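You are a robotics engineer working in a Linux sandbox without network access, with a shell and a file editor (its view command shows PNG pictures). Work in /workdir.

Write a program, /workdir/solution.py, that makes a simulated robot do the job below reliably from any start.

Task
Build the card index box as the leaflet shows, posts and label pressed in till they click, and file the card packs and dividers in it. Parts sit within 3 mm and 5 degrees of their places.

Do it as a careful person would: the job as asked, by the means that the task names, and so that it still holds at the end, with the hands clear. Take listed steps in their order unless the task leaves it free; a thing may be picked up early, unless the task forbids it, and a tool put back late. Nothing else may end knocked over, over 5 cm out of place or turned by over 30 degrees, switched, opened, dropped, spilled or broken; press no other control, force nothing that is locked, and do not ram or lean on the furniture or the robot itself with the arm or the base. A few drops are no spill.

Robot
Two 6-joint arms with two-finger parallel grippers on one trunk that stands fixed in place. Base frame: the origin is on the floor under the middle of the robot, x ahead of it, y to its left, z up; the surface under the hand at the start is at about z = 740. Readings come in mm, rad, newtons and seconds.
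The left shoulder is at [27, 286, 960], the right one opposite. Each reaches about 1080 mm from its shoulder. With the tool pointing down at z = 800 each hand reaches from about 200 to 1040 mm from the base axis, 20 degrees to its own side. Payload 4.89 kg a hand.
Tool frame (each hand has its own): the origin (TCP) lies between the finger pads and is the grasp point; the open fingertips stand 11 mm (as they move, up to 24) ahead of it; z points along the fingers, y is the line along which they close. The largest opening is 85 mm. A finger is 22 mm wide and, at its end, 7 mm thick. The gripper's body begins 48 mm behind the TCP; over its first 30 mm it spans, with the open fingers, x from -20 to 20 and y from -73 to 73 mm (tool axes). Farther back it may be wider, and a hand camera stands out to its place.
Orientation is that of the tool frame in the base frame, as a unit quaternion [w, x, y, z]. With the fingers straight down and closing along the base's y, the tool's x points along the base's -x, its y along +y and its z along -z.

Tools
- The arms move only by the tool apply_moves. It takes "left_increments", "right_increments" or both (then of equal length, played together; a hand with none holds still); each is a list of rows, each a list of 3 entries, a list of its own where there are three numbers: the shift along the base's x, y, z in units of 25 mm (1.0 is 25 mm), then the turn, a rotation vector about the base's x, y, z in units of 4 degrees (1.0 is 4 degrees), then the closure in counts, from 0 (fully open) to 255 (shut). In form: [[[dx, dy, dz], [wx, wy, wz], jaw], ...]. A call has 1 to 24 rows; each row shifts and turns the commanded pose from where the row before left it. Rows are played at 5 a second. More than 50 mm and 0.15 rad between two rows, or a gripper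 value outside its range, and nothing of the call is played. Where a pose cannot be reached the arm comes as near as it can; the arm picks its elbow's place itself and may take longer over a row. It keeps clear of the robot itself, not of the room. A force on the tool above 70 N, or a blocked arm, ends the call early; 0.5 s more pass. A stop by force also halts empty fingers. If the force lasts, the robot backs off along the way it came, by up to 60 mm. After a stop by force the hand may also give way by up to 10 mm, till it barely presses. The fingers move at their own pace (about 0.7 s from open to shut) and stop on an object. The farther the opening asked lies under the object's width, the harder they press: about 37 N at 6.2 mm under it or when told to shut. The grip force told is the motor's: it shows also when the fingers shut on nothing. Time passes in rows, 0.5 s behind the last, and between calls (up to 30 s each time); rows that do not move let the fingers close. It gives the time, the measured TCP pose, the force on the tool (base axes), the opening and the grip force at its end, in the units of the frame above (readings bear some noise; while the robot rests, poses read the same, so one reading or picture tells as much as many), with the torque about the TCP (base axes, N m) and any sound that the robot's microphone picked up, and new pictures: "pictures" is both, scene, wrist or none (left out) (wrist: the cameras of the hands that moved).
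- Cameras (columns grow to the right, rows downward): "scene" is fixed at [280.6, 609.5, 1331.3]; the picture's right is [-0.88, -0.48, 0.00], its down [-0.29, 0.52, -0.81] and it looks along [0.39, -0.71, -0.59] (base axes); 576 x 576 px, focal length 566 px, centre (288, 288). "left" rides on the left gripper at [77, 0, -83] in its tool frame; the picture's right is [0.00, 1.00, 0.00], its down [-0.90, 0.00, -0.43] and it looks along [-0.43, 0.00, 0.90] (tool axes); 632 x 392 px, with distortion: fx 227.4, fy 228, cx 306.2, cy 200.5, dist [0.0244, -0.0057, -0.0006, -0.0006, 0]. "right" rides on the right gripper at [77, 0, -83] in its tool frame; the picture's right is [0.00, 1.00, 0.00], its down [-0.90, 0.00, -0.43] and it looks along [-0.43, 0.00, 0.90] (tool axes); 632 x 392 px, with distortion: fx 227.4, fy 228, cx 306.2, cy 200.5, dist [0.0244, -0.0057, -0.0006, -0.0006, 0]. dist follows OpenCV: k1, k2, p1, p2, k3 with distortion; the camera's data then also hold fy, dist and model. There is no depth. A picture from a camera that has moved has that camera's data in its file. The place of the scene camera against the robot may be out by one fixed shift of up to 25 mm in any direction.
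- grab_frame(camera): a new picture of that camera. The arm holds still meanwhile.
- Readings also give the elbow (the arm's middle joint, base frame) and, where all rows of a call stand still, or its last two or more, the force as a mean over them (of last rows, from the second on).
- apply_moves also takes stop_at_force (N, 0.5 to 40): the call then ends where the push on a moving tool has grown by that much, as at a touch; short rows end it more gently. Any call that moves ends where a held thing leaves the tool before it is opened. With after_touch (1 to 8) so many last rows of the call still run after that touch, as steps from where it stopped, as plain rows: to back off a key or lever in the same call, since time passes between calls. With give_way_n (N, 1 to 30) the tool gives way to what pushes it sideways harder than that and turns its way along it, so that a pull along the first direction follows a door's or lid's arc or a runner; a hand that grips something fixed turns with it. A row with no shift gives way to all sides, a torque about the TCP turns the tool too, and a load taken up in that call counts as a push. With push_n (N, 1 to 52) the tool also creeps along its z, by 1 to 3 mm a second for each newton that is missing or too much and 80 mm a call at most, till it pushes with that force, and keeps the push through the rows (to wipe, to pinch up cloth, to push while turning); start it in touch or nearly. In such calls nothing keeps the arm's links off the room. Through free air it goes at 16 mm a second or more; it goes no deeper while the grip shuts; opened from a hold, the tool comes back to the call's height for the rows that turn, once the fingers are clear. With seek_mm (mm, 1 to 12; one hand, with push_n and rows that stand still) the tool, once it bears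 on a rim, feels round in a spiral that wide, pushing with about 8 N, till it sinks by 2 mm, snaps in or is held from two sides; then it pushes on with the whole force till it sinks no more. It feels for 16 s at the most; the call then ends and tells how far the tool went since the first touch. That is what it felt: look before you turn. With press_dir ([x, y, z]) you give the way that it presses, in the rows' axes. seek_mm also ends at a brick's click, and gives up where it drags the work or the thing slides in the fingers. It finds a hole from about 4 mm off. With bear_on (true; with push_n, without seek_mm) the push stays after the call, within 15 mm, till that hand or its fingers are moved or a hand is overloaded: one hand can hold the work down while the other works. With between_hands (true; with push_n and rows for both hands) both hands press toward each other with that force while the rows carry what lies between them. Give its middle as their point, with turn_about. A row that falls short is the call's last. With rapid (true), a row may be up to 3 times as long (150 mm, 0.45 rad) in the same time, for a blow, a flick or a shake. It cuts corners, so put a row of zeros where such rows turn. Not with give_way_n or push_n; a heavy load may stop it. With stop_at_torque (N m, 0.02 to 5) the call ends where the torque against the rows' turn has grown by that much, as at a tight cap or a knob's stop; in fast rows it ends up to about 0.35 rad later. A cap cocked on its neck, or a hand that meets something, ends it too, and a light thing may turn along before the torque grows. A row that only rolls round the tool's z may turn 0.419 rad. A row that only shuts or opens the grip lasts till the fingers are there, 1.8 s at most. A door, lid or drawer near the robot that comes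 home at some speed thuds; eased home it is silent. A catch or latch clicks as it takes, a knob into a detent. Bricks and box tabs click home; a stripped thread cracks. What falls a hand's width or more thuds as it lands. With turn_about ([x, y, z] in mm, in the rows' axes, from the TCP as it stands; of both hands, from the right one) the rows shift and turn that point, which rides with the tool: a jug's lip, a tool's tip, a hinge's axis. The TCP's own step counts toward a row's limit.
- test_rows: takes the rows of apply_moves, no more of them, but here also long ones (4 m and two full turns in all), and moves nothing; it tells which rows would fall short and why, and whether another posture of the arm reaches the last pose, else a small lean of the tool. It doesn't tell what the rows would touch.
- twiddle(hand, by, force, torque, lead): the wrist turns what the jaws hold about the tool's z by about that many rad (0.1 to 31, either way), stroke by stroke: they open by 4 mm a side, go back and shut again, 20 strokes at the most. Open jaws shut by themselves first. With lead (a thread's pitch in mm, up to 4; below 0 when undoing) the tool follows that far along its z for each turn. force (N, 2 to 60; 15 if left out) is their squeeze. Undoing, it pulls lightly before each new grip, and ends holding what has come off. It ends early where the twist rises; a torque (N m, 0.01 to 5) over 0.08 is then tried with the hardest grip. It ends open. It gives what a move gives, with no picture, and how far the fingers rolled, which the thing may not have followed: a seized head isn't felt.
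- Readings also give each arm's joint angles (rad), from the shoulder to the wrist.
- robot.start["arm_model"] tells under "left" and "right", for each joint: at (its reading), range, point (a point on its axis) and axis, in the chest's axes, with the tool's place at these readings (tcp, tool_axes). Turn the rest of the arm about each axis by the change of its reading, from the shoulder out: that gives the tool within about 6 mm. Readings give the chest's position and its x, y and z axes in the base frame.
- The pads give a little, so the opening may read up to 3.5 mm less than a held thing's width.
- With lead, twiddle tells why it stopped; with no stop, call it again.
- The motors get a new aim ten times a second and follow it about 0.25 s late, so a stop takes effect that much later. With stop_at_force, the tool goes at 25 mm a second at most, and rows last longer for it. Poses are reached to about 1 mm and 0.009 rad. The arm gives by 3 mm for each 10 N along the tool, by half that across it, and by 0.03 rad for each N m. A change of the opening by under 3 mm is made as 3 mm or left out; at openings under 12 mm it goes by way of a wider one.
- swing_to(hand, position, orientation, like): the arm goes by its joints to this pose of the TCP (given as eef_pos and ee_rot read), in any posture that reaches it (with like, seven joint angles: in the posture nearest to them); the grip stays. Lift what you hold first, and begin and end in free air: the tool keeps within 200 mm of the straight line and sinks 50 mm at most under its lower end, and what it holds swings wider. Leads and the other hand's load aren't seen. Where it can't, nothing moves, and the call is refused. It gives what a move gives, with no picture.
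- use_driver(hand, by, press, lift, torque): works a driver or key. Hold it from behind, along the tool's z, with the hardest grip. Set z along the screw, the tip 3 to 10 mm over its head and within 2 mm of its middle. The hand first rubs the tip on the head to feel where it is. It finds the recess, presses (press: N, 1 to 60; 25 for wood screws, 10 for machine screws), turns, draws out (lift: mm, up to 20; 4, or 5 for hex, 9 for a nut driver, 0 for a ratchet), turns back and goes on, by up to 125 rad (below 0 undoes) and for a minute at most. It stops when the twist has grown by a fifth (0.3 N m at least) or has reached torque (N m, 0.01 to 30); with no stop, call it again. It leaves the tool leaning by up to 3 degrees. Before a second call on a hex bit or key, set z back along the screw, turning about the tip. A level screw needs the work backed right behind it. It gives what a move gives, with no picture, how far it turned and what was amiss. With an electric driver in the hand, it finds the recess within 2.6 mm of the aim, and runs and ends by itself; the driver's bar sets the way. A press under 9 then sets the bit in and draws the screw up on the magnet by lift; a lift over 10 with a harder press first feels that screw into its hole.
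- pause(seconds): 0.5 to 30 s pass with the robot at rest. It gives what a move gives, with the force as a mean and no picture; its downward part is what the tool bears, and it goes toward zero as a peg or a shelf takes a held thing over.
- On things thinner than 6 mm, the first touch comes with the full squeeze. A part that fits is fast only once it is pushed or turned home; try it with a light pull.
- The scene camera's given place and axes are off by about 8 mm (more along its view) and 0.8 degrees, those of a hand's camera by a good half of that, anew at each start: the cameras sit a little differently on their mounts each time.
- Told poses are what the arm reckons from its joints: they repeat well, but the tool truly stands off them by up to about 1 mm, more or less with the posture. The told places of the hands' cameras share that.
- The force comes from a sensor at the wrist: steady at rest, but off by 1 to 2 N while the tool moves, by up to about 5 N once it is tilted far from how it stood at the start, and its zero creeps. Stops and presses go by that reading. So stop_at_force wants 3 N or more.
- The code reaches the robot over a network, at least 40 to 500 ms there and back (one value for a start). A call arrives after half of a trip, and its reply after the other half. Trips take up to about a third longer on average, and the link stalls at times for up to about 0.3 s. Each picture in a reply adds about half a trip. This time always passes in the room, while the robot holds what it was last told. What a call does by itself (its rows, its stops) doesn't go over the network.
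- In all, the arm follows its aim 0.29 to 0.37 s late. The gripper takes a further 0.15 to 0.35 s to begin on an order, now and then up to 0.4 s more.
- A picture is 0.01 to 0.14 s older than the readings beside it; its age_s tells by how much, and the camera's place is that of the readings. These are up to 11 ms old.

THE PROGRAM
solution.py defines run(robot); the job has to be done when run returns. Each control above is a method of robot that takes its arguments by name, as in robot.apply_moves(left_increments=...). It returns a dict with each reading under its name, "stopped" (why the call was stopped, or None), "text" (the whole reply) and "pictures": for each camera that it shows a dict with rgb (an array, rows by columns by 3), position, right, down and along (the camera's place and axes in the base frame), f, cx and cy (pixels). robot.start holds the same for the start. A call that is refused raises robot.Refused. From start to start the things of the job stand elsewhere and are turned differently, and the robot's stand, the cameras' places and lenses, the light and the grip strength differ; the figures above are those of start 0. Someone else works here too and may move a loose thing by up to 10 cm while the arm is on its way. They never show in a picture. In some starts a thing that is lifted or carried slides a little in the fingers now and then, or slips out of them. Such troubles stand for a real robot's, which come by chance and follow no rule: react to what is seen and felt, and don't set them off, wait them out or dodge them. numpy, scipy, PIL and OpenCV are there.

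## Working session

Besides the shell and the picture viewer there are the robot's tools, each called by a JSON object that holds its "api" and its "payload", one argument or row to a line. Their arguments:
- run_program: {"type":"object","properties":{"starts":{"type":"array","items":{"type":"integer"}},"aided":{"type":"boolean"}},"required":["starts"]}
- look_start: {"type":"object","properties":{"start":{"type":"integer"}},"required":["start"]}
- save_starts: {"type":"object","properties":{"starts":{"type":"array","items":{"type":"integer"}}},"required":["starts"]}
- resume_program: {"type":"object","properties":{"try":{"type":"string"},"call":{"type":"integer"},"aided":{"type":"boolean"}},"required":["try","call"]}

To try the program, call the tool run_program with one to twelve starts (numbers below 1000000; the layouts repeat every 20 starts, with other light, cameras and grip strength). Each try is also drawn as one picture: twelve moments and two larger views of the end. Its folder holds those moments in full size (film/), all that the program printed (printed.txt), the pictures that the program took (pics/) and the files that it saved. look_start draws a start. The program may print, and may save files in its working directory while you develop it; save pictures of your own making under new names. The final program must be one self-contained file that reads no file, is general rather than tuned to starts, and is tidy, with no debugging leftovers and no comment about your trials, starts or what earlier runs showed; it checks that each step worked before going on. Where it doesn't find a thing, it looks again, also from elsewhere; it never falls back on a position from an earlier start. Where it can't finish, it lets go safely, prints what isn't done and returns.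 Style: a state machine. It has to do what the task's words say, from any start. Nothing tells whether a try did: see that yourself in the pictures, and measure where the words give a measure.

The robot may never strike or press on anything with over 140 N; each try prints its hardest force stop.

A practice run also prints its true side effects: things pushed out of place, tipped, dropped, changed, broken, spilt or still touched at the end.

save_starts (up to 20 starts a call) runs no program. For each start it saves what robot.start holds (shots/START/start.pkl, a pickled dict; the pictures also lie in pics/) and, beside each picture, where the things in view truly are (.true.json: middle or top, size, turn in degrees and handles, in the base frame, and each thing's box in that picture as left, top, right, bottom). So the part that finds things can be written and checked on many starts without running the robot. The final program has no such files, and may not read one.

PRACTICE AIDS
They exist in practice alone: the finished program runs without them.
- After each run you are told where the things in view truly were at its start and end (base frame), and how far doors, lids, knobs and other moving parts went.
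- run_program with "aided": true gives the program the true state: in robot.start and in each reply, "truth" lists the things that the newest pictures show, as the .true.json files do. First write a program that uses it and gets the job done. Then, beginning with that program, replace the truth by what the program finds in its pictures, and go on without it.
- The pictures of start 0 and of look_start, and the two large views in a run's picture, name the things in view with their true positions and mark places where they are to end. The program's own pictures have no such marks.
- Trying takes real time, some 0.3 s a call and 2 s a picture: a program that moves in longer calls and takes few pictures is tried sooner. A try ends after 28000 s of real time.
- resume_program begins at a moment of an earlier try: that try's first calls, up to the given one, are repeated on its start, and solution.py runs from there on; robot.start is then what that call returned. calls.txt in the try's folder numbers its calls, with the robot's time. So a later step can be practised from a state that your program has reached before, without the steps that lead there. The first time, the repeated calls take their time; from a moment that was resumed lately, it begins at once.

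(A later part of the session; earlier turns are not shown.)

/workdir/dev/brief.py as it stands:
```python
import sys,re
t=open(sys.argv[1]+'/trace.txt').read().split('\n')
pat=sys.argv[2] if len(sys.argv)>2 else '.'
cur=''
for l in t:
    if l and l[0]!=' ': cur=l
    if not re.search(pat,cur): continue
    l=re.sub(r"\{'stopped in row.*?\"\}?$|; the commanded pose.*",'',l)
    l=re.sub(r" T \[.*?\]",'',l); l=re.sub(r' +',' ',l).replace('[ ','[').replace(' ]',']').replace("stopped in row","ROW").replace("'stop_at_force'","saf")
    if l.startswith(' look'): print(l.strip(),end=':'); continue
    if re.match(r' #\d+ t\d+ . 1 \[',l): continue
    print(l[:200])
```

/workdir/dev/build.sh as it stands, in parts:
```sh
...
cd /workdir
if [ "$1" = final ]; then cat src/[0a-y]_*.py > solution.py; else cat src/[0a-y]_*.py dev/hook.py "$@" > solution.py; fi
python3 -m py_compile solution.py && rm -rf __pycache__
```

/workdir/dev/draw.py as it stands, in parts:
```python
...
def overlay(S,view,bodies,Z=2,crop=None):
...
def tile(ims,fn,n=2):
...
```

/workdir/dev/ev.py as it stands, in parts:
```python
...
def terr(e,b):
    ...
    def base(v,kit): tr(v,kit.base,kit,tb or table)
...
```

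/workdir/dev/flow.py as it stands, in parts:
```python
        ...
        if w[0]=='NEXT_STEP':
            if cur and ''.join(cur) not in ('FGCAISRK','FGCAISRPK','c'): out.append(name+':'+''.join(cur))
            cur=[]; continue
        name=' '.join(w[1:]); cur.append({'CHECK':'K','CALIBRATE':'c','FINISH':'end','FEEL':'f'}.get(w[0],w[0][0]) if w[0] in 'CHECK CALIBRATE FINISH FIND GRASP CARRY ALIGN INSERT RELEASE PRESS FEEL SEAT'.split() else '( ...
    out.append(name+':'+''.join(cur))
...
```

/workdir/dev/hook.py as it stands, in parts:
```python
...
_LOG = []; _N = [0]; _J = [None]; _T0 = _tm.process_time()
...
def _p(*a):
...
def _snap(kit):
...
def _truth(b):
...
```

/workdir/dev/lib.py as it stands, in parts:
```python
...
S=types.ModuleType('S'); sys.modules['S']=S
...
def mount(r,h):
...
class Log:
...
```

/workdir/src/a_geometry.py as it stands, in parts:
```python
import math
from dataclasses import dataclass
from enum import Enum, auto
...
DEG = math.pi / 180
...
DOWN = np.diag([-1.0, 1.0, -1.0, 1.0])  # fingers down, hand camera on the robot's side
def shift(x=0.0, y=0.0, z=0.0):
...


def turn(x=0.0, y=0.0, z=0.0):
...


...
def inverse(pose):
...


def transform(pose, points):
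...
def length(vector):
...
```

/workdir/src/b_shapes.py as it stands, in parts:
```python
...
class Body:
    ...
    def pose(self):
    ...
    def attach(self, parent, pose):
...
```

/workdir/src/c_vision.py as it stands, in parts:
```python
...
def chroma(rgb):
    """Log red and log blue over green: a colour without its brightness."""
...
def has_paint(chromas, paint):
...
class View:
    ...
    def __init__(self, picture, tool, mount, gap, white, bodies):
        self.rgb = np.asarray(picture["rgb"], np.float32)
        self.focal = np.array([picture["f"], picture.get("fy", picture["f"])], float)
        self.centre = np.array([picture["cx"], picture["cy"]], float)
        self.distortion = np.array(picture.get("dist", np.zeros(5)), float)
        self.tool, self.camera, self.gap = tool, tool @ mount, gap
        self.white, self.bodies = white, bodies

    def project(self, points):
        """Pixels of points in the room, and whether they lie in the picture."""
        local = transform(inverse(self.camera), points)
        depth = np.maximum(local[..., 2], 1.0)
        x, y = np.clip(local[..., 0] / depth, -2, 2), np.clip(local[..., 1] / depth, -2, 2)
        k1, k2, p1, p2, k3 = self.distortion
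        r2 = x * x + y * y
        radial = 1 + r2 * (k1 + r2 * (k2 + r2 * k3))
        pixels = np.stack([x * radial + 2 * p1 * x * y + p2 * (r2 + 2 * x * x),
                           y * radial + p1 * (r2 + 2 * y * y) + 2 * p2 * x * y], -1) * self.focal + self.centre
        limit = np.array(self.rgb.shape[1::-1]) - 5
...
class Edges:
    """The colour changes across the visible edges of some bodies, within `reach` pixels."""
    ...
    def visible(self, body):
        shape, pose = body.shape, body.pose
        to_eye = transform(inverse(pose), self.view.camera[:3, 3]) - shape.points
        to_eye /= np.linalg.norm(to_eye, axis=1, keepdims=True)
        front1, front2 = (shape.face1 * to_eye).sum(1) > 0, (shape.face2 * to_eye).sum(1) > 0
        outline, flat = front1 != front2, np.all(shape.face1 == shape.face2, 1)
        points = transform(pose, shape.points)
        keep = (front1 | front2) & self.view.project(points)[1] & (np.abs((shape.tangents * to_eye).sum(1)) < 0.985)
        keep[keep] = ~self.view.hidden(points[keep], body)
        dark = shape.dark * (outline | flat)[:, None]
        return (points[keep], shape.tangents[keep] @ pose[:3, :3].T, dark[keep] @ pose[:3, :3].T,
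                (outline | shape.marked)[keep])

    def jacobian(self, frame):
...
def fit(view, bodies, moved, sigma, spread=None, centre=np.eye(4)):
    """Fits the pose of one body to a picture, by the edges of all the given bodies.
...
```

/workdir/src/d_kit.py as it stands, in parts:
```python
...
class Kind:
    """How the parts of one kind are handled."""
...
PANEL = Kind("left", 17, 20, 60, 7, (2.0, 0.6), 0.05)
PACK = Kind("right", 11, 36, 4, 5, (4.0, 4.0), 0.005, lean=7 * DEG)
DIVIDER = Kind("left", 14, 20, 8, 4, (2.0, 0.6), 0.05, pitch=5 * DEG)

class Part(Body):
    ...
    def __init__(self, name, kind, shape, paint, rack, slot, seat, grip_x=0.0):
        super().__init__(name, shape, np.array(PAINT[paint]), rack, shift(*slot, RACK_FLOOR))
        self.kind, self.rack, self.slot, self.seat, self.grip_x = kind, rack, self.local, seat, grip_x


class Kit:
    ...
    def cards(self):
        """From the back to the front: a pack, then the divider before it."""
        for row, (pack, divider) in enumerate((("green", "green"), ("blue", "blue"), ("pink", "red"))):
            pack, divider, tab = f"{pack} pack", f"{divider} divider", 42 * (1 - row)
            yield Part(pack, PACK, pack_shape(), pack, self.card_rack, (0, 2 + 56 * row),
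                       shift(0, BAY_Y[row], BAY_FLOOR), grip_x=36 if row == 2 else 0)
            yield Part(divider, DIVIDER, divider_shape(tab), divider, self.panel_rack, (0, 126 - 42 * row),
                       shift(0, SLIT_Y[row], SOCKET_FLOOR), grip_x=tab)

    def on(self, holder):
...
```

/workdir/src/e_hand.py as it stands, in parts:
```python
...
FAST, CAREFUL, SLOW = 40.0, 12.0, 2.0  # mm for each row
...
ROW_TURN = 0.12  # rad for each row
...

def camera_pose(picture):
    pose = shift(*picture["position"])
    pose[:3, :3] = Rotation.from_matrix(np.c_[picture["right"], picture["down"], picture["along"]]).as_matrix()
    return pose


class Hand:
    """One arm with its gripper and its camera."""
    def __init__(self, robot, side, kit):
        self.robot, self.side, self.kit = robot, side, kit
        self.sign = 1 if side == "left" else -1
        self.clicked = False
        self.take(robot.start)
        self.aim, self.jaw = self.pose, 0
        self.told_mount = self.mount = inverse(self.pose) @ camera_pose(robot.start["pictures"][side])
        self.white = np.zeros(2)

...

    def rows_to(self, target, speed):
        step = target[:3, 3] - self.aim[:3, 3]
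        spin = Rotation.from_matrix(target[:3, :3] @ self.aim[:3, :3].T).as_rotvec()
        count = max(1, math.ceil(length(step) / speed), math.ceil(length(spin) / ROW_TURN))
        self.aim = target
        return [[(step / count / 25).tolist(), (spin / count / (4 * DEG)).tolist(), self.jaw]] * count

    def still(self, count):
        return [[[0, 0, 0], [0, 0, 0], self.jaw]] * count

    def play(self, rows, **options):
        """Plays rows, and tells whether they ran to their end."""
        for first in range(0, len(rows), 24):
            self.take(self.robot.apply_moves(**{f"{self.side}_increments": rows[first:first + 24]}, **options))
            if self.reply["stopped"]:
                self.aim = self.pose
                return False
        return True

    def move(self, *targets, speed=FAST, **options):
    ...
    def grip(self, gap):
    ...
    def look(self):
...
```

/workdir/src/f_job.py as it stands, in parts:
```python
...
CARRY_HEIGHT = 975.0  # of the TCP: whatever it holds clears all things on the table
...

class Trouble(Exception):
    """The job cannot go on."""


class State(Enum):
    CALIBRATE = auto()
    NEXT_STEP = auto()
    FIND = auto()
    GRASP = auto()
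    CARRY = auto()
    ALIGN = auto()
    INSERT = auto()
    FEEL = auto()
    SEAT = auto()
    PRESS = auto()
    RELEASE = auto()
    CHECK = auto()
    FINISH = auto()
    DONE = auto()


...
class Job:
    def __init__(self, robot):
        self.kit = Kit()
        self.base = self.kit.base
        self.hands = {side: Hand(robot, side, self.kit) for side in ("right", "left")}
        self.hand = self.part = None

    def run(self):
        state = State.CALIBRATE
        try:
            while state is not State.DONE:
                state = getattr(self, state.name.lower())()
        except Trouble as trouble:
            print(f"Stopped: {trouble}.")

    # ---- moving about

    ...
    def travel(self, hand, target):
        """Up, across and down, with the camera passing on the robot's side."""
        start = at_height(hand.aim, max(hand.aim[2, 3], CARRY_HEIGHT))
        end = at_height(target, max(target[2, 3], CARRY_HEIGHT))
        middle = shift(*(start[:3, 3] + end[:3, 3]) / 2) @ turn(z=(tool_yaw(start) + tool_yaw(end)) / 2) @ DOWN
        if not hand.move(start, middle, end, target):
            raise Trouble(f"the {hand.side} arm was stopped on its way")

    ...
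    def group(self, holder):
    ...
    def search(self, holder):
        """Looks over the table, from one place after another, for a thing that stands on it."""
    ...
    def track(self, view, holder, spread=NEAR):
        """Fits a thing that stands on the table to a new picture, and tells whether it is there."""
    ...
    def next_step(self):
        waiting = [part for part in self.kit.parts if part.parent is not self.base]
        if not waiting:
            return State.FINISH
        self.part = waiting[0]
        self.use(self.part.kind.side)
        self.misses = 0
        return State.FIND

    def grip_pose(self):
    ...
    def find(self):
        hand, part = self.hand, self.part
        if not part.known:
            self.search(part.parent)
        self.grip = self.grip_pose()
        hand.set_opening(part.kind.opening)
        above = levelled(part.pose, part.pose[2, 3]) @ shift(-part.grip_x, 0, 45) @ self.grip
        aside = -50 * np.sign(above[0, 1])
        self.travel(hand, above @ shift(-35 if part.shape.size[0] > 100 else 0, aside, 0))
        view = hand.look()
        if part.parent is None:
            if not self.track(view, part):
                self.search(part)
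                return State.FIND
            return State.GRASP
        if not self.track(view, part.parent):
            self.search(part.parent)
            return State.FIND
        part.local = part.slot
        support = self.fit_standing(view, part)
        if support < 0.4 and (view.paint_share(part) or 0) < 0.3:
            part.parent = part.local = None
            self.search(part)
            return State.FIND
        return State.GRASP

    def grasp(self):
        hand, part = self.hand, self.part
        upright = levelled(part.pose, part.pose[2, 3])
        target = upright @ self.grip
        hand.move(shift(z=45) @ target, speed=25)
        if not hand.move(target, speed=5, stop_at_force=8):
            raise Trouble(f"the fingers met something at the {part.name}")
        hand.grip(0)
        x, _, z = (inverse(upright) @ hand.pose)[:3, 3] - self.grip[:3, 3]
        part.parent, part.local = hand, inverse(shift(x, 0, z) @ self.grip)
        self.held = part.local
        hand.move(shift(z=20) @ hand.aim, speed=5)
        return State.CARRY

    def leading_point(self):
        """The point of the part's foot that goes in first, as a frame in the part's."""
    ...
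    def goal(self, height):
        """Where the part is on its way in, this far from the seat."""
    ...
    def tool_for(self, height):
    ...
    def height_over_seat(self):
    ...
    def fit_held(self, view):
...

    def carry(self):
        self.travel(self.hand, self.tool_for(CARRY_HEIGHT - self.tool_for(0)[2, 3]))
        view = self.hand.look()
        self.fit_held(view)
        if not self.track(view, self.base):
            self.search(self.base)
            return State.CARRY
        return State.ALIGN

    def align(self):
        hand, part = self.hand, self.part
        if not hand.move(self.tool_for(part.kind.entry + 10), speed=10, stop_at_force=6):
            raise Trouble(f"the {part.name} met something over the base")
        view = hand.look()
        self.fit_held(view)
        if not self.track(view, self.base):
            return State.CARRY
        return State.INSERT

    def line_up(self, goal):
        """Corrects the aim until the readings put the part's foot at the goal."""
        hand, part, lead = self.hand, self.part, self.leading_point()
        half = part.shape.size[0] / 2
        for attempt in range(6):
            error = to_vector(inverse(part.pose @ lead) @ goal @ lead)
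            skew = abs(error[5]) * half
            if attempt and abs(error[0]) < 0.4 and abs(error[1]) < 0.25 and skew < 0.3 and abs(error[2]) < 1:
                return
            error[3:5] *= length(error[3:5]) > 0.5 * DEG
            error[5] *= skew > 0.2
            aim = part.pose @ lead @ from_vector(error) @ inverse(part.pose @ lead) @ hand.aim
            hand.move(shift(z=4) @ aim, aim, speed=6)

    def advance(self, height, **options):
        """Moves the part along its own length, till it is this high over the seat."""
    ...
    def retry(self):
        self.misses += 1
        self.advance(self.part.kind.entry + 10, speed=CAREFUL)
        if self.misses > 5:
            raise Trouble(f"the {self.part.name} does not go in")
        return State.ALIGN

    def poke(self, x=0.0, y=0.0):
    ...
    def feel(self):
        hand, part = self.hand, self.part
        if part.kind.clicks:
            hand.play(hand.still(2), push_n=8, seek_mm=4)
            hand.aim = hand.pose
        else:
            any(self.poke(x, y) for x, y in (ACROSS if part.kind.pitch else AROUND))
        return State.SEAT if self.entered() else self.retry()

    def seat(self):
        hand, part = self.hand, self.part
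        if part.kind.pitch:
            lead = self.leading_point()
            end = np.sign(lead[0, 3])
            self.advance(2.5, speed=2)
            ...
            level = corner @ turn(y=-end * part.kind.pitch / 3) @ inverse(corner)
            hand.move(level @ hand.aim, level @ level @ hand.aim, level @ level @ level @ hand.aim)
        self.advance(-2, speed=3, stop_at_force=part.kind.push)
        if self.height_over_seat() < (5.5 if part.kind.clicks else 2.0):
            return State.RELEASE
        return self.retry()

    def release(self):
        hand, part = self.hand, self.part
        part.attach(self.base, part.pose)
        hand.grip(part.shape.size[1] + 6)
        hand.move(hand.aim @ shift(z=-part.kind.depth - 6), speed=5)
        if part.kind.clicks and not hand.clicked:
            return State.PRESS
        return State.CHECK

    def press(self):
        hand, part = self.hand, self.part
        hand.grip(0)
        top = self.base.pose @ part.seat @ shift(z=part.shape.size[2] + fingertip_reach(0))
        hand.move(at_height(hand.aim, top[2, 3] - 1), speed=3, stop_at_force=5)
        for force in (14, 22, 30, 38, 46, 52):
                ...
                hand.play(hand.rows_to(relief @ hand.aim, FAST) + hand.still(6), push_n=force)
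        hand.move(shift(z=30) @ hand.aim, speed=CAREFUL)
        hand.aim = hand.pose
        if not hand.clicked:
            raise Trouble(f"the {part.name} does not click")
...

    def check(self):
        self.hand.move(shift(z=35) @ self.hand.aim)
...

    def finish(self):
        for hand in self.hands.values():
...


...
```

```bash
cd /workdir; python3 dev/brief.py runs/015_start8 'right panel' | cut -c1-170 | head -44
```

```text
FIND right panel
 #217 t444 l 22 [617.7 292.5 855.2] e [0.32 0.37 -0.74] F [-0.3 0.5 0.8] gap 20.0 0.1 
look 48: fit panel rack 1 sup 0.91 [-0.04 -0.29 -0.04 0. -0. 0.08]
 fit right panel 1 sup 0.94 [0.12 -0.33 0. -2.85 0. -0.01]
 -> truth [-1. 0.8 0.1 0. 3.] base [-0.1 0.1 -0. -0.1 0.]
GRASP right panel
 #219 t447 l 3 [667.4 257.3 855.5] e [0.69 0.31 -0.43] F [-0.3 1.4 -0.1] gap 20.0 0.0 
 #220 t449 l 9 {saf: 8} [667.5 257.2 811.2] e [0.79 0.21 0.27] F [-0.2 0.8 0.1] gap 20.0 0.1 
 #221 t451 l 4 [667.5 257.2 811.2] e [0.79 0.21 0.27] F [-0.3 0.9 0.] gap 2.9 27.3 
 #222 t453 l 4 [667.7 257.5 830.6] e [0.99 0.51 -0.33] F [0.4 -0.2 -0.7] gap 2.9 27.1 
CARRY right panel
 #223 t458 l 21 [620.9 -66.3 974.9] e [0.71 -0.17 -0.1] F [-0.2 0.5 -0.8] gap 2.9 26.5 
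look 49: fit right panel 1 sup 0.78 [0.14 -0.18 0. -0.38 -0.01 -0.01]
 fit base 6 sup 0.79 [-0.02 -0.52 0. -0. -0. 0.06]
 -> truth [-0.4 -0.2 -5.1 -0.1 0.] base [-0. 0.6 -0. -0.1 0.]
ALIGN right panel
 #225 t463 l 9 {saf: 6} [620.4 -65.3 891.2] e [0.45 0.51 -0.05] F [-0.7 0.6 0.1] gap 2.9 27.0 
look 50: fit right panel 1 sup 0.82 [0.21 -0.29 0. -0.4 -0.02 0.2]
 fit base 6 sup 0.78 [-0.02 0.35 0. 0. -0. -0.06]
 -> off seat [-0.02 -0.3 70.17 0.07 -0.01 0.29]
 -> truth [-0.1 0.3 -5.2 -0.4 1.] base [-0. 0.3 -0. -0.1 0.]
INSERT right panel
 #227 t466 l 2 [620.3 -65.4 882.9] e [0.02 0.46 -0.35] F [0.6 1.9 -0.4] gap 2.9 26.8 
 #228 t467 l 2 [620.2 -65.9 883.6] e [-0.03 0.43 0.] F [-0.7 1.3 -0.3] gap 2.9 26.7 
 at [0.04 0.04 62.35 0.06 0.02 0.23]
 #229 t468 l 4 {saf: 7} [620.3 -65.6 875.4] e [0.07 0.74 -0.35] F [0. 0.7 -0.9] gap 2.9 27.0 
 at [-0. -0.27 54.15 0.06 0.02 0.23]
SEAT right panel
 at [-0. -0.27 54.15 0.06 0.02 0.23]
 #230 t473 l 19 {saf: 7} [619.9 -65.6 825.9] e [-0.35 0.8 6.3] F [0. 0.7 0.3] gap 2.9 27.4 ROW 19 (left hand): touch
 at [0.12 -0.09 4.65 0.15 0.26 0.23]
 #231 t475 l 6 [620.1 -65.6 891.2] e [0.46 -0.23 -0.05] F [0.2 0.4 -1.3] gap 2.9 26.9 
ALIGN right panel
 #232 t476 l 1 {saf: 6} [620.1 -66.7 890.7] e [-0.16 -0.76 -0.55] F [-0.3 0.5 -0.5] gap 2.9 27.3 
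look 51: fit right panel 1 sup 0.77 [0.14 -0.34 0. -0.46 -0.02 0.19]
 fit base 6 sup 0.79 [-0.1 -0.45 0.04 0. -0. -0.01]
 -> off seat [0. 0.67 70.07 -0.09 -0.35 -0.03]
 -> truth [-0.5 -0.7 -5.1 -0. 1.] base [0.1 0.7 -0. -0.1 0.]
INSERT right panel
 #234 t478 l 2 [620.4 -65.6 885.3] e [0.26 0.3 2.02] F [-1.2 0.3 4.] gap 2.9 27.4 
 #235 t479 l 2 [620. -65.7 881.7] e [0.53 0.33 0.44] F [-0.1 1.2 0.6] gap 2.9 26.8 
 #236 t480 l 2 [620. -65.8 882.5] e [0.55 0.41 -0.35] F [0.1 0.2 0.1] gap 2.9 26.4 
 at [0.12 -0.07 61.22 -0.08 -0.33 -0.]
 #237 t482 l 4 {saf: 7} [619.7 -65.6 876.] e [0.29 0.59 -0.13] F [0.7 1. -0.6] gap 2.9 27.4 
```

```bash
cd /workdir; for r in 012_start3 015_start9 012_start0 012_start1; do python3 dev/brief.py runs/$r 'CHECK.*divider' | grep -E 'fit .* divider|truth' | cut -c1-110; done; grep -B1 -A1 -E '#107 ' runs/013_start5/trace.txt | cut -c100-420; grep -h -o "heard': '[^']*'" runs/01[25]*/trace.txt | sort | uniq -c; python3 - <<'E'
import re,glob
for d in sorted(glob.glob('/workdir/runs/01[25]*')):
    cur='';o=[]
    for l in open(d+'/trace.txt'):
        if l[0]!=' ': cur=l.strip()
        if 'snap' in l:
            m=re.search(r"push_n': (\d+)",l); o.append(cur[0]+cur.split()[1][0]+(m.group(1) if m else '-'))
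    print(d[-11:],*o)
E
```

```text
 fit green divider 1 sup 0.78 [5.23 2.75 -0.08 -1.63 0.01 -0.05]
 -> truth [-5.2 -3.2 -0.1 0. 2.] base [-0. -0.7 -0.1 -0. 0.]
 fit blue divider 1 sup 0.67 [1.19 -0.32 0.06 -5.48 0. 0.94]
 -> truth [-1.3 -1.1 -0. -0.9 4.] base [-0.3 -0.5 -0.1 0. 0.]
 fit red divider 1 sup 0.26 [3.55 0.45 0.08 -5.46 0. -0.59]
 -> truth [-3.2 -10.7 -1.2 0.7 6.] base [-0.5 -0.6 -0.2 0.1 0.]
 fit green divider 1 sup 0.74 [0.91 0.3 0. 2.79 0. 0.16]
 -> truth [-0.2 -0.2 0.1 0.4 2.] base [0.3 -0.1 0. 0.5 0.]
 fit blue divider 1 sup 0.53 [0.39 1.22 0. -2.75 -0. 1.39]
 -> truth [0. -7.8 -0.3 -0.9 6.] base [0.1 0.2 0.1 0.5 0.]
 fit red divider 1 sup 0.51 [-0.5 1.56 -0. -2.63 0. 0.85]
 -> truth [-0.3 -8.5 -0.3 -0.4 6.] base [0.2 0.2 0.1 0.4 0.]
 fit green divider 1 sup 0.62 [5.15 -0.24 -0.15 5.01 0.02 0.08]
 -> truth [-5. -0.2 0.9 0.2 6.] base [0.4 0. 0.5 0.3 0.]
 fit green divider 1 sup 0.50 [5.66 1.52 0.08 -2.08 0.04 -0.96]
 -> truth [-4.5 -7.6 0.2 0.6 6.] base [0.7 0.3 0.5 -0.3 0.]
-0.12  0.06  0.02] gap 4.9 36.8  
.3] T [-0.08  0.08  0.01] gap 4.9 37.4 stopped in row 2 (right hand): it sank and bears again, or i {'the right tool went since the first touch': [-0.2, 0.1, -0.8], 'heard': 'snap', 'stopped in row 2 (right hand)': 'it sank and bears again, or is held from two sides; the commanded pose is now the measured one'}

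     43 heard': 'snap'
/012_start0 Pp14 Pp14 Pp30 Pp22 Pl22
/012_start1 Pp30 Pp30 Pp14 Pp30 Pl14
/012_start2 Pp22 Pp22 Pp30
/012_start3 Pp22 Pp14 Pp22 Pp22 Pl22
/012_start4 Pp30 Pp30 Pp14 Pp30 Pl14
/012_start5 Pp22 Pp30 Pp22 Pp22 Pl14
015_start10
015_start11 Pp30 Pp22 Pp22
/015_start6 Pp30 Pp22
/015_start7
/015_start8 Pp14 Pp30 Pp22 Pp22 Fl8
/015_start9 Pp30 Pp22 Pp30 Fp8 Pl14
```

```bash
cd /workdir; python3 - <<'E'
f='src/c_vision.py'; s=open(f).read()
s=s.replace('''        self.white, self.bodies = white, bodies

''','''        self.white, self.bodies = white, bodies
        self.is_mask = False

    def mask(self, paint):
        """The same view, bright where it shows this colour and black elsewhere."""
        chromas = chroma(cv2.GaussianBlur(self.rgb, (0, 0), 0.6)) - self.white
        level = np.clip(chromas @ paint / (paint @ paint) / 0.3 - 1.5, 0, 1) * has_paint(chromas, paint)
        view = copy.copy(self)
        view.rgb, view.is_mask = np.repeat(100 * level[..., None], 3, 2).astype(np.float32), True
        return view

''')
s=s.replace('''        dark = shape.dark * (outline | flat)[:, None]
''','''        dark = shape.dark * (outline | flat)[:, None]
        if self.view.is_mask:
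            keep, dark = keep & outline, shape.face1 + shape.face2
''')
open(f,'w').write(s)
f='src/a_geometry.py'; s=open(f).read()
s=s.replace("import math\n","import copy\nimport math\n",1)
open(f,'w').write(s)
E
cd dev; cat > ev2.py <<'E'
from ev import *
ims=[]
for run in ('012_start3','015_start9','012_start0','012_start1'):
    g=Log(run); cur=''
    for l in open(g.run+'/trace.txt'):
        if l[0]!=' ': cur=l.strip()
        m=re.match(r'    look (\d+)',l)
        if m and cur.startswith('CHECK') and ('divider' in cur or 'pack' in cur):
            i=int(m.group(1)); v=g.view(i); o=[]
            D=[p for p in g.kit.on(g.kit.base) if 'divider' in p.name]
            for p in g.kit.on(g.kit.base): p.local=p.seat
            for p in D:
                mv=v.mask(p.paint)
                s=fit(mv,[p],p,(.5,.3,.02,.1,.0002,.002),(.7,.4,0,.13,0,0),shift(z=8))
                e=terr(g.e,p); top=(inverse(p.seat)@p.local@[0,0,98,1])[1]
                o.append('%s s%.2f n%d top %.1f err %s'%(p.name[0],s,Edges(mv,[p],1).expected.sum(),top,None if e is None else (e[0]@p.pose[:3,:3]).round(1)[1]))
            print(run,cur,*o,sep=' | ')
            if run=='015_start9' and len(D)>1:
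                ims.append(np.ascontiguousarray(overlay(S,v,D,3,[200,0,420,300]))); 
ims.append(np.ascontiguousarray(overlay(S,v.mask(D[0].paint),[],3,[200,0,420,300])))
tile(ims,'/workdir/pics/a.png',4)
E
python3 ev2.py
```

```text
012_start3 | CHECK green pack
012_start3 | CHECK green divider | g s0.74 n63 top 5.5 err -1.5
012_start3 | CHECK blue pack | g s0.51 n64 top 5.6 err -1.2
012_start3 | CHECK blue divider | g s0.54 n99 top 4.4 err -0.8 | b s0.27 n85 top 2.7 err 2.0
012_start3 | CHECK pink pack | g s0.59 n59 top 4.1 err -0.5 | b s0.25 n15 top 10.1 err -1.8
012_start3 | CHECK red divider | g s0.45 n77 top 4.1 err -0.2 | b s0.61 n98 top 6.5 err -0.0 | r s0.80 n106 top -10.8 err -0.7
015_start9 | CHECK green pack
015_start9 | CHECK green divider | g s0.64 n107 top -5.0 err 0.0
015_start9 | CHECK blue pack | g s0.69 n54 top 8.6 err -0.6
015_start9 | CHECK blue divider | g s0.76 n65 top 8.8 err -0.2 | b s0.18 n87 top -2.1 err -3.3
015_start9 | CHECK pink pack | g s0.80 n46 top 8.4 err -0.7 | b s0.76 n28 top 8.7 err 0.0
015_start9 | CHECK red divider | g s0.59 n46 top 8.4 err 0.1 | b s0.77 n64 top 8.2 err 1.1 | r s0.41 n90 top 4.4 err -6.6
012_start0 | CHECK green pack
012_start0 | CHECK green divider | g s0.21 n99 top -3.5 err -3.2
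012_start1 | CHECK green pack
012_start1 | CHECK green divider | g s0.24 n113 top -2.4 err -3.0
```

View /workdir/pics/a.png

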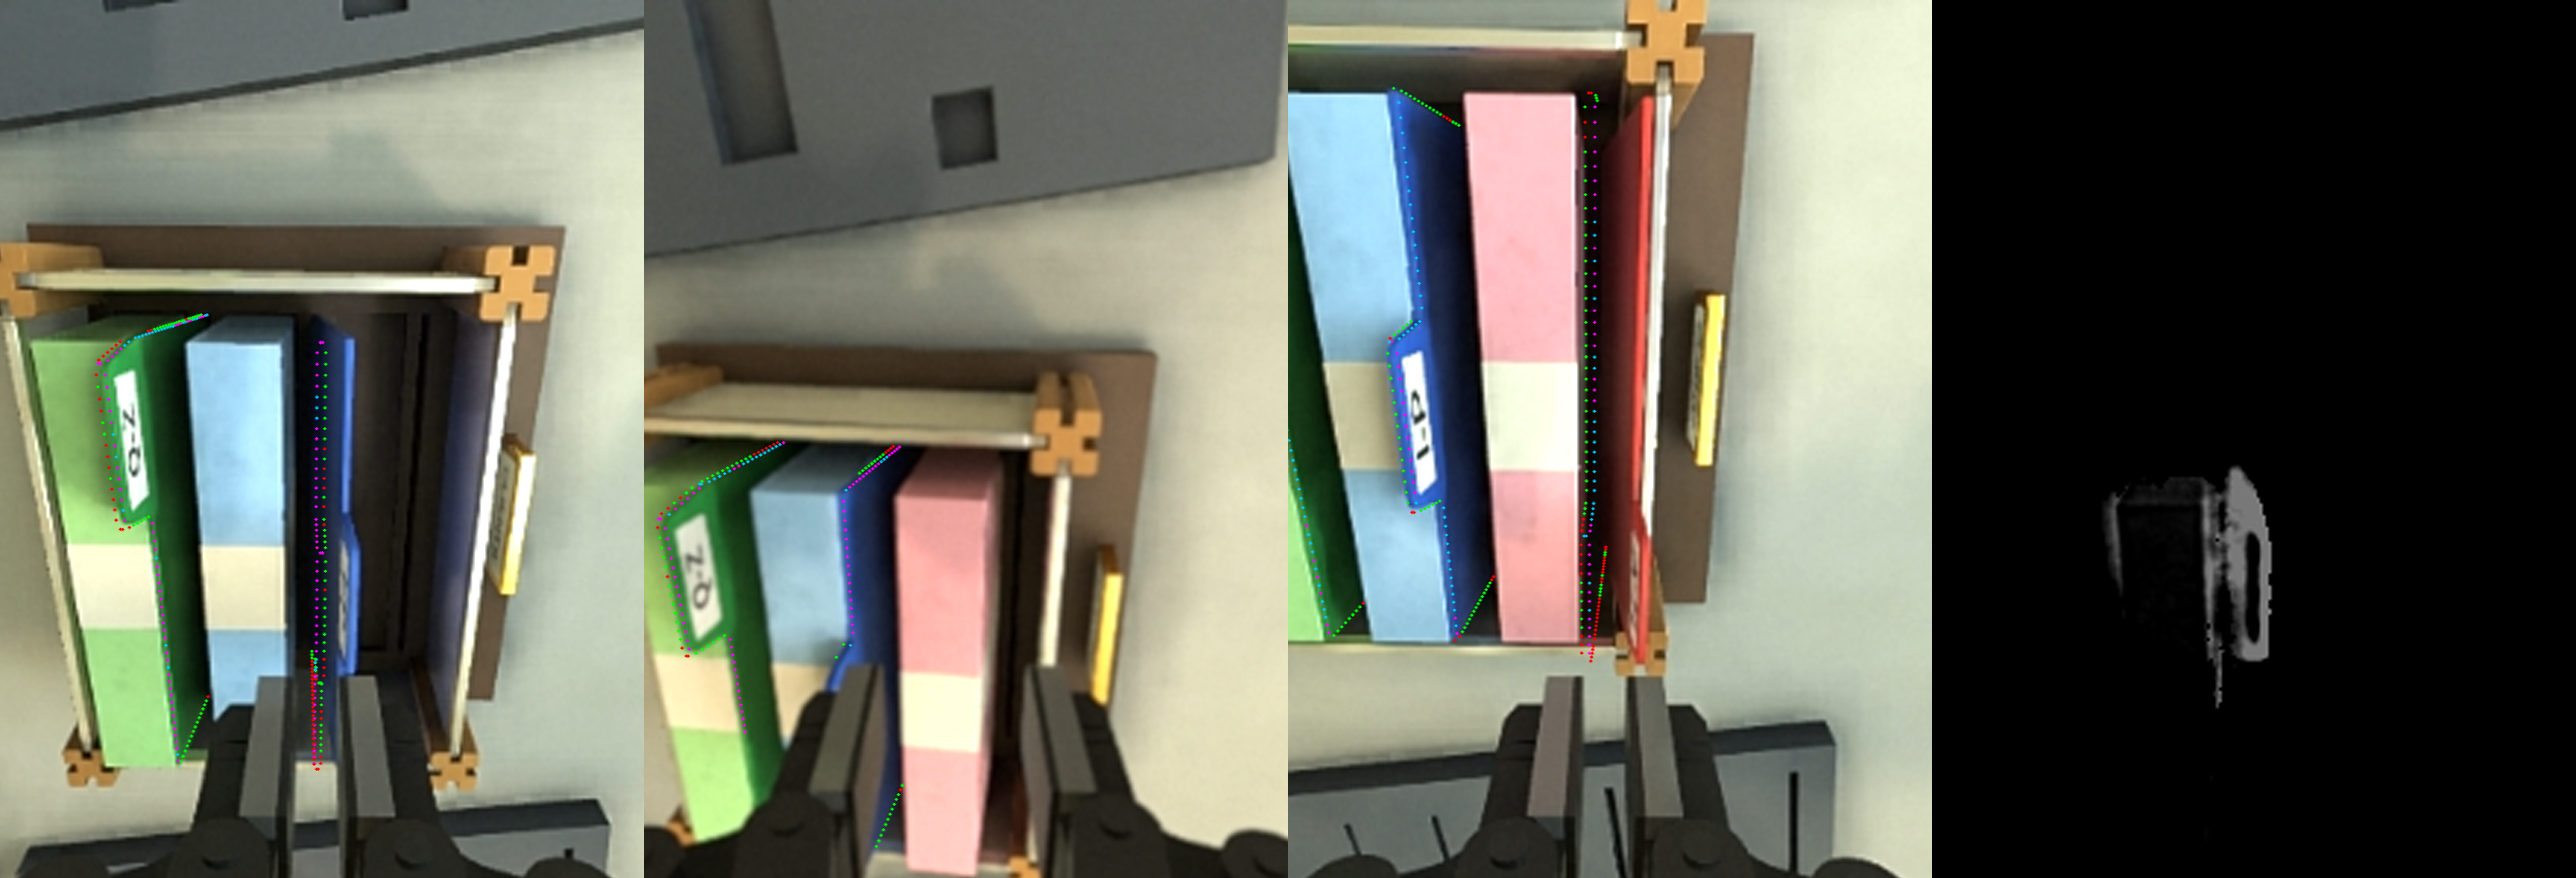

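```bash
cd /workdir; python3 - <<'E'
f='src/d_kit.py'; s=open(f).read()
s=s.replace('lean=7 * DEG','lean=3.5 * DEG').replace('DIVIDER = Kind("left", 14, 20,','DIVIDER = Kind("left", 14, 28,').replace("grip_x=36 if row","grip_x=42 if row")
s=s.replace("""        self.kind, self.rack, self.slot, self.seat, self.grip_x = kind, rack, self.local, seat, grip_x
""","""        self.kind, self.rack, self.slot, self.seat, self.grip_x = kind, rack, self.local, seat, grip_x
        self.done = False
""")
open(f,'w').write(s)

f='src/e_hand.py'; s=open(f).read()
s=s.replace('''

def camera_pose(''','''
ARM_AXIS = (60.0, 420.0, 960.0)  # where the left arm swivels, at the height of its shoulder
WRIST_BEHIND, WRIST_ASIDE, WRIST_LINK, ARM_REACH = 242.0, 134.0, 100.0, 810.0


class Trouble(Exception):
    """The job cannot go on."""


class Slipped(Exception):
    """The part has left the fingers."""


def camera_pose(''',1)
a=s.index("    def rows_to("); b=s.index("    def still(")
s=s[:a]+'''    def overreach(self, pose):
        """How far a tool pose has to move toward the arm's axis to be within reach."""
        wrist = transform(pose, [0, 0, -WRIST_BEHIND]) - np.multiply(ARM_AXIS, [1, self.sign, 1])
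        distance = length(wrist[:2])
        outward = turn(z=self.sign * math.asin(min(WRIST_ASIDE / distance, 1)))[:3, :2] @ wrist[:2] / distance
        radial, down = pose[:3, 2] @ outward, -pose[2, 2]
        link = WRIST_LINK * np.array([down, radial]) / max(math.hypot(down, radial), 1e-6)
        farthest = math.hypot(math.sqrt(max(ARM_REACH ** 2 - (wrist[2] - link[1]) ** 2, 0)) + link[0], WRIST_ASIDE)
        return np.r_[wrist[:2], 0] / distance * min(farthest - distance, 0)

    def rows_to(self, target, speed):
        """Rows from the aim to the target: in a straight line, as far as that is within reach."""
        start, rows = self.aim, []
        step = target[:3, 3] - start[:3, 3]
        spin = Rotation.from_matrix(target[:3, :3] @ start[:3, :3].T).as_rotvec()
        count = max(1, math.ceil(length(step) / speed), math.ceil(length(spin) / ROW_TURN))
        for share in np.arange(1, count + 1) / count:
            pose = turn(*spin * share) @ start
            pose[:3, 3] = start[:3, 3] + step * share
            pose[:3, 3] += self.overreach(pose)
            stride = pose[:3, 3] - self.aim[:3, 3]
            parts = max(1, math.ceil(length(stride) / 48))
            rows += [[(stride / parts / 25).tolist(), (spin / count / parts / (4 * DEG)).tolist(), self.jaw]] * parts
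            self.aim = pose
        return rows

'''+s[b:]
s=s.replace('''            if self.reply["stopped"]:
                self.aim = self.pose
                return False
        return True
''','''            stopped = self.reply["stopped"] or "out of reach" in self.reply["text"]
            if stopped or "push_n" in options:
                self.aim = self.pose
            if self.holding and self.gap < 0.5:
                self.holding = False
                raise Slipped
            if stopped:
                return False
        return True
''')
s=s.replace("        self.clicked = False\n","        self.clicked = self.holding = False\n",1)
open(f,'w').write(s)

f='src/f_job.py'; s=open(f).read()
s=s.replace('''class Trouble(Exception):
    """The job cannot go on."""


''','')
s=s.replace('''                state = getattr(self, state.name.lower())()
''','''                try:
                    state = getattr(self, state.name.lower())()
                except Slipped:
                    state = State.LOST
''')
s=s.replace("    ALIGN = auto()\n","    GAUGE = auto()\n    ALIGN = auto()\n").replace("    PRESS = auto()\n    RELEASE = auto()\n","    SETTLE = auto()\n    RELEASE = auto()\n    PRESS = auto()\n").replace("    FINISH = auto()\n","    LOST = auto()\n    FINISH = auto()\n")
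s=s.replace("if part.parent is not self.base]","if not part.done]")
s=s.replace('''        self.misses = 0
        return State.FIND
''','''        self.misses = 0
        return State.FIND
''')
s=s.replace('''        if not self.track(view, part.parent):
            self.search(part.parent)
            return State.FIND
        part.local = part.slot
''','''        if not self.track(view, part.parent):
            self.search(part.parent)
            return State.FIND
        if part.parent is self.base:
            return State.GRASP
        part.local = part.slot
''')
s=s.replace('''        hand.grip(0)
        x, _, z''','''        hand.grip(0)
        hand.holding, seated = True, part.parent is self.base
        x, _, z''')
s=s.replace('''        self.held = part.local
        hand.move(shift(z=20)''','''        self.held = part.local
        if seated:
            self.advance(2.5, speed=2)
            return State.SETTLE
        hand.move(shift(z=20)''')
a=s.index("    def carry(self):"); b=s.index("    def line_up(")
s=s[:a]+'''    def carry(self):
        self.travel(self.hand, self.tool_for(CARRY_HEIGHT - self.tool_for(0)[2, 3]))
        view = self.hand.look()
        self.fit_held(view)
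        if not self.track(view, self.base):
            self.search(self.base)
            return State.CARRY
        return State.GAUGE

    def gauge(self):
        """Touches the rim beside the seat, which tells how far the part sticks out of the fingers."""
        hand, part = self.hand, self.part
        entry, beside = part.kind.entry, shift(y=-3.5)
        hand.move(self.goal(entry + 12) @ beside @ inverse(part.local), speed=10, stop_at_force=5)
        if self.advance(entry - 4, speed=2, stop_at_force=4):
            return self.retry()
        slide = self.height_over_seat() - entry
        if abs(slide) > 0.8:
            part.local = self.held = self.held @ shift(z=-slide)
        return State.ALIGN

    def align(self):
        hand, part = self.hand, self.part
        hand.move(shift(z=4) @ hand.aim, self.tool_for(part.kind.entry + 8), speed=10)
        view = hand.look()
        self.fit_held(view)
        if not self.track(view, self.base):
            return State.CARRY
        return State.INSERT

'''+s[b:]
s=s.replace('''            raise Trouble(f"the {self.part.name} does not go in")
        return State.ALIGN
''','''            raise Trouble(f"the {self.part.name} does not go in")
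        return State.CARRY
''').replace("self.advance(self.part.kind.entry + 10, speed=CAREFUL)","self.advance(self.part.kind.entry + 15, speed=CAREFUL)")
s=s.replace('''            hand.play(hand.still(2), push_n=8, seek_mm=4)
            hand.aim = hand.pose
''','''            hand.play(hand.still(2), push_n=8, seek_mm=4)
''')
s=s.replace('''            hand.move(level @ hand.aim, level @ level @ hand.aim, level @ level @ level @ hand.aim)
        self.advance(-2, speed=3, stop_at_force=part.kind.push)
        if self.height_over_seat() < (5.5 if part.kind.clicks else 2.0):
            return State.RELEASE
        return self.retry()
''','''            hand.move(level @ hand.aim, level @ level @ hand.aim, level @ level @ level @ hand.aim)
            return State.SETTLE
        return self.push_home()

    def push_home(self):
        part = self.part
        self.advance(-2, speed=3, stop_at_force=part.kind.push + 2)
        if self.hand.clicked or self.height_over_seat() < (5.5 if part.kind.clicks else 2.0):
            return State.RELEASE
        return self.retry()

    def settle(self):
        """A divider has play in its slit.  With its foot against the back wall, it leans least."""
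        hand, part = self.hand, self.part
        seat = self.base.pose @ part.seat
        x, _, z = transform(inverse(seat), part.pose[:3, 3])
        hand.aim = hand.pose
        hand.move(seat @ shift(x, 1.6, z) @ turn(x=-1.1 * DEG) @ inverse(part.local), speed=1)
        return self.push_home()
''')
s=s.replace('''        part.attach(self.base, part.pose)
''','''        part.attach(self.base, part.pose)
        hand.holding = False
''').replace("hand.grip(part.shape.size[1] + 6)","hand.grip(part.shape.size[1] + (4 if part.kind.lean else 6))")
s=s.replace('''        hand.move(shift(z=30) @ hand.aim, speed=CAREFUL)
        hand.aim = hand.pose
''','''        hand.move(shift(z=30) @ hand.aim, speed=CAREFUL)
''')
a=s.index("    def check(self):"); b=s.index("    def finish(")
s=s[:a]+'''    def lean_of(self, view, divider):
        """How far a divider leans back in its slit, by the outline of its colour."""
        mask, results = view.mask(divider.paint), []
        for lean in np.arange(-7, 7.1, 0.25) * DEG:
            rim = shift(z=divider.kind.entry)
            divider.local = divider.seat @ rim @ shift(y=0.4 * np.sign(lean)) @ turn(x=-lean) @ inverse(rim)
            support = Edges(view, [divider], 1.5).support() + Edges(mask, [divider], 1.5).support()
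            results.append((support, lean, divider.local))
        support, lean, divider.local = max(results, key=lambda result: result[0])
        return lean

    def check(self):
        hand, part = self.hand, self.part
        part.local, part.done = part.seat, True
        if part.kind in (PACK, DIVIDER):
            tool = turn(y=15 * DEG) @ DOWN
            eye = transform(self.base.pose, [0, part.seat[1, 3] - 55, 290])
            self.travel(hand, shift(*(eye - transform(tool, hand.mount[:3, 3]))) @ tool)
        else:
            hand.move(shift(z=35) @ hand.aim)
        view = hand.look()
        self.track(view, self.base)
        for divider in self.kit.on(self.base):
            if divider.kind is DIVIDER:
                divider.done = 0 < self.lean_of(view, divider) < 3.2 * DEG
                self.reseats += not divider.done
        if self.reseats > 5:
            raise Trouble("the dividers do not stay upright")
        return State.NEXT_STEP

    def lost(self):
        part = self.part
        part.parent, part.local = part.rack, part.slot
        return State.FIND

'''+s[b:]
s=s.replace("        self.hand = self.part = None\n","        self.hand = self.part = None\n        self.reseats = 0\n")
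s=s.replace("""        if not hand.move(start, middle, end, target):
            raise Trouble(f"the {hand.side} arm was stopped on its way")""","""        if not hand.move(start, middle, end, target):
            raise Trouble(f"the {hand.side} arm was stopped on its way")""")
open(f,'w').write(s)

f='dev/hook.py'; s=open(f).read()
s+='''
_l0 = Job.lean_of
def _l(self, view, d):
    r = _l0(self, view, d); _LOG[-1]['after'] = _snap(self.kit)
    _p('    lean', d.name, '%.2f' % (r / DEG), 'sup %.2f %.2f' % (Edges(view, [d], 1.5).support(), Edges(view.mask(d.paint), [d], 1.5).support()), _truth(d) if _LOG[-1]['truth'] else '')
    return r
Job.lean_of = _l
'''
open(f,'w').write(s)
f='dev/flow.py'; s=open(f).read()
s=s.replace("('FGCAISRK','FGCAISRPK','c')","('FGCgAISRK','FGCgAISRPK','FGCgAISsRK','c')").replace("'FEEL':'f'}","'FEEL':'f','GAUGE':'g','SETTLE':'s'}").replace("FEEL SEAT'","FEEL SEAT GAUGE SETTLE'")
open(f,'w').write(s)
E
dev/build.sh; cd dev; python3 - <<'E'
from lib import *
import pickle
s=pickle.load(open('/workdir/shots/7/start.pkl','rb'))
h=Hand(types.SimpleNamespace(start=s),'left',Kit())
S.ARM_REACH=816.9
for p,q in (([718.5,-143.2,863.4],[-0.093, 0.671, 0.731, 0.086]),([685.4, -125.0, 965.8],[-0.114, 0.668, 0.727, 0.107]),([720.0,-144.6,840.8],[-0.095, 0.671, 0.731, 0.087])):
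    T=tool({'a_eef_pos':p,'a_ee_rot':q},'a')
    print(length(h.overreach(shift(8,-6,0)@T))-10)
E
```

```text
-0.24071488272863917
0.4565504368615638
-1.1277968356076826
```

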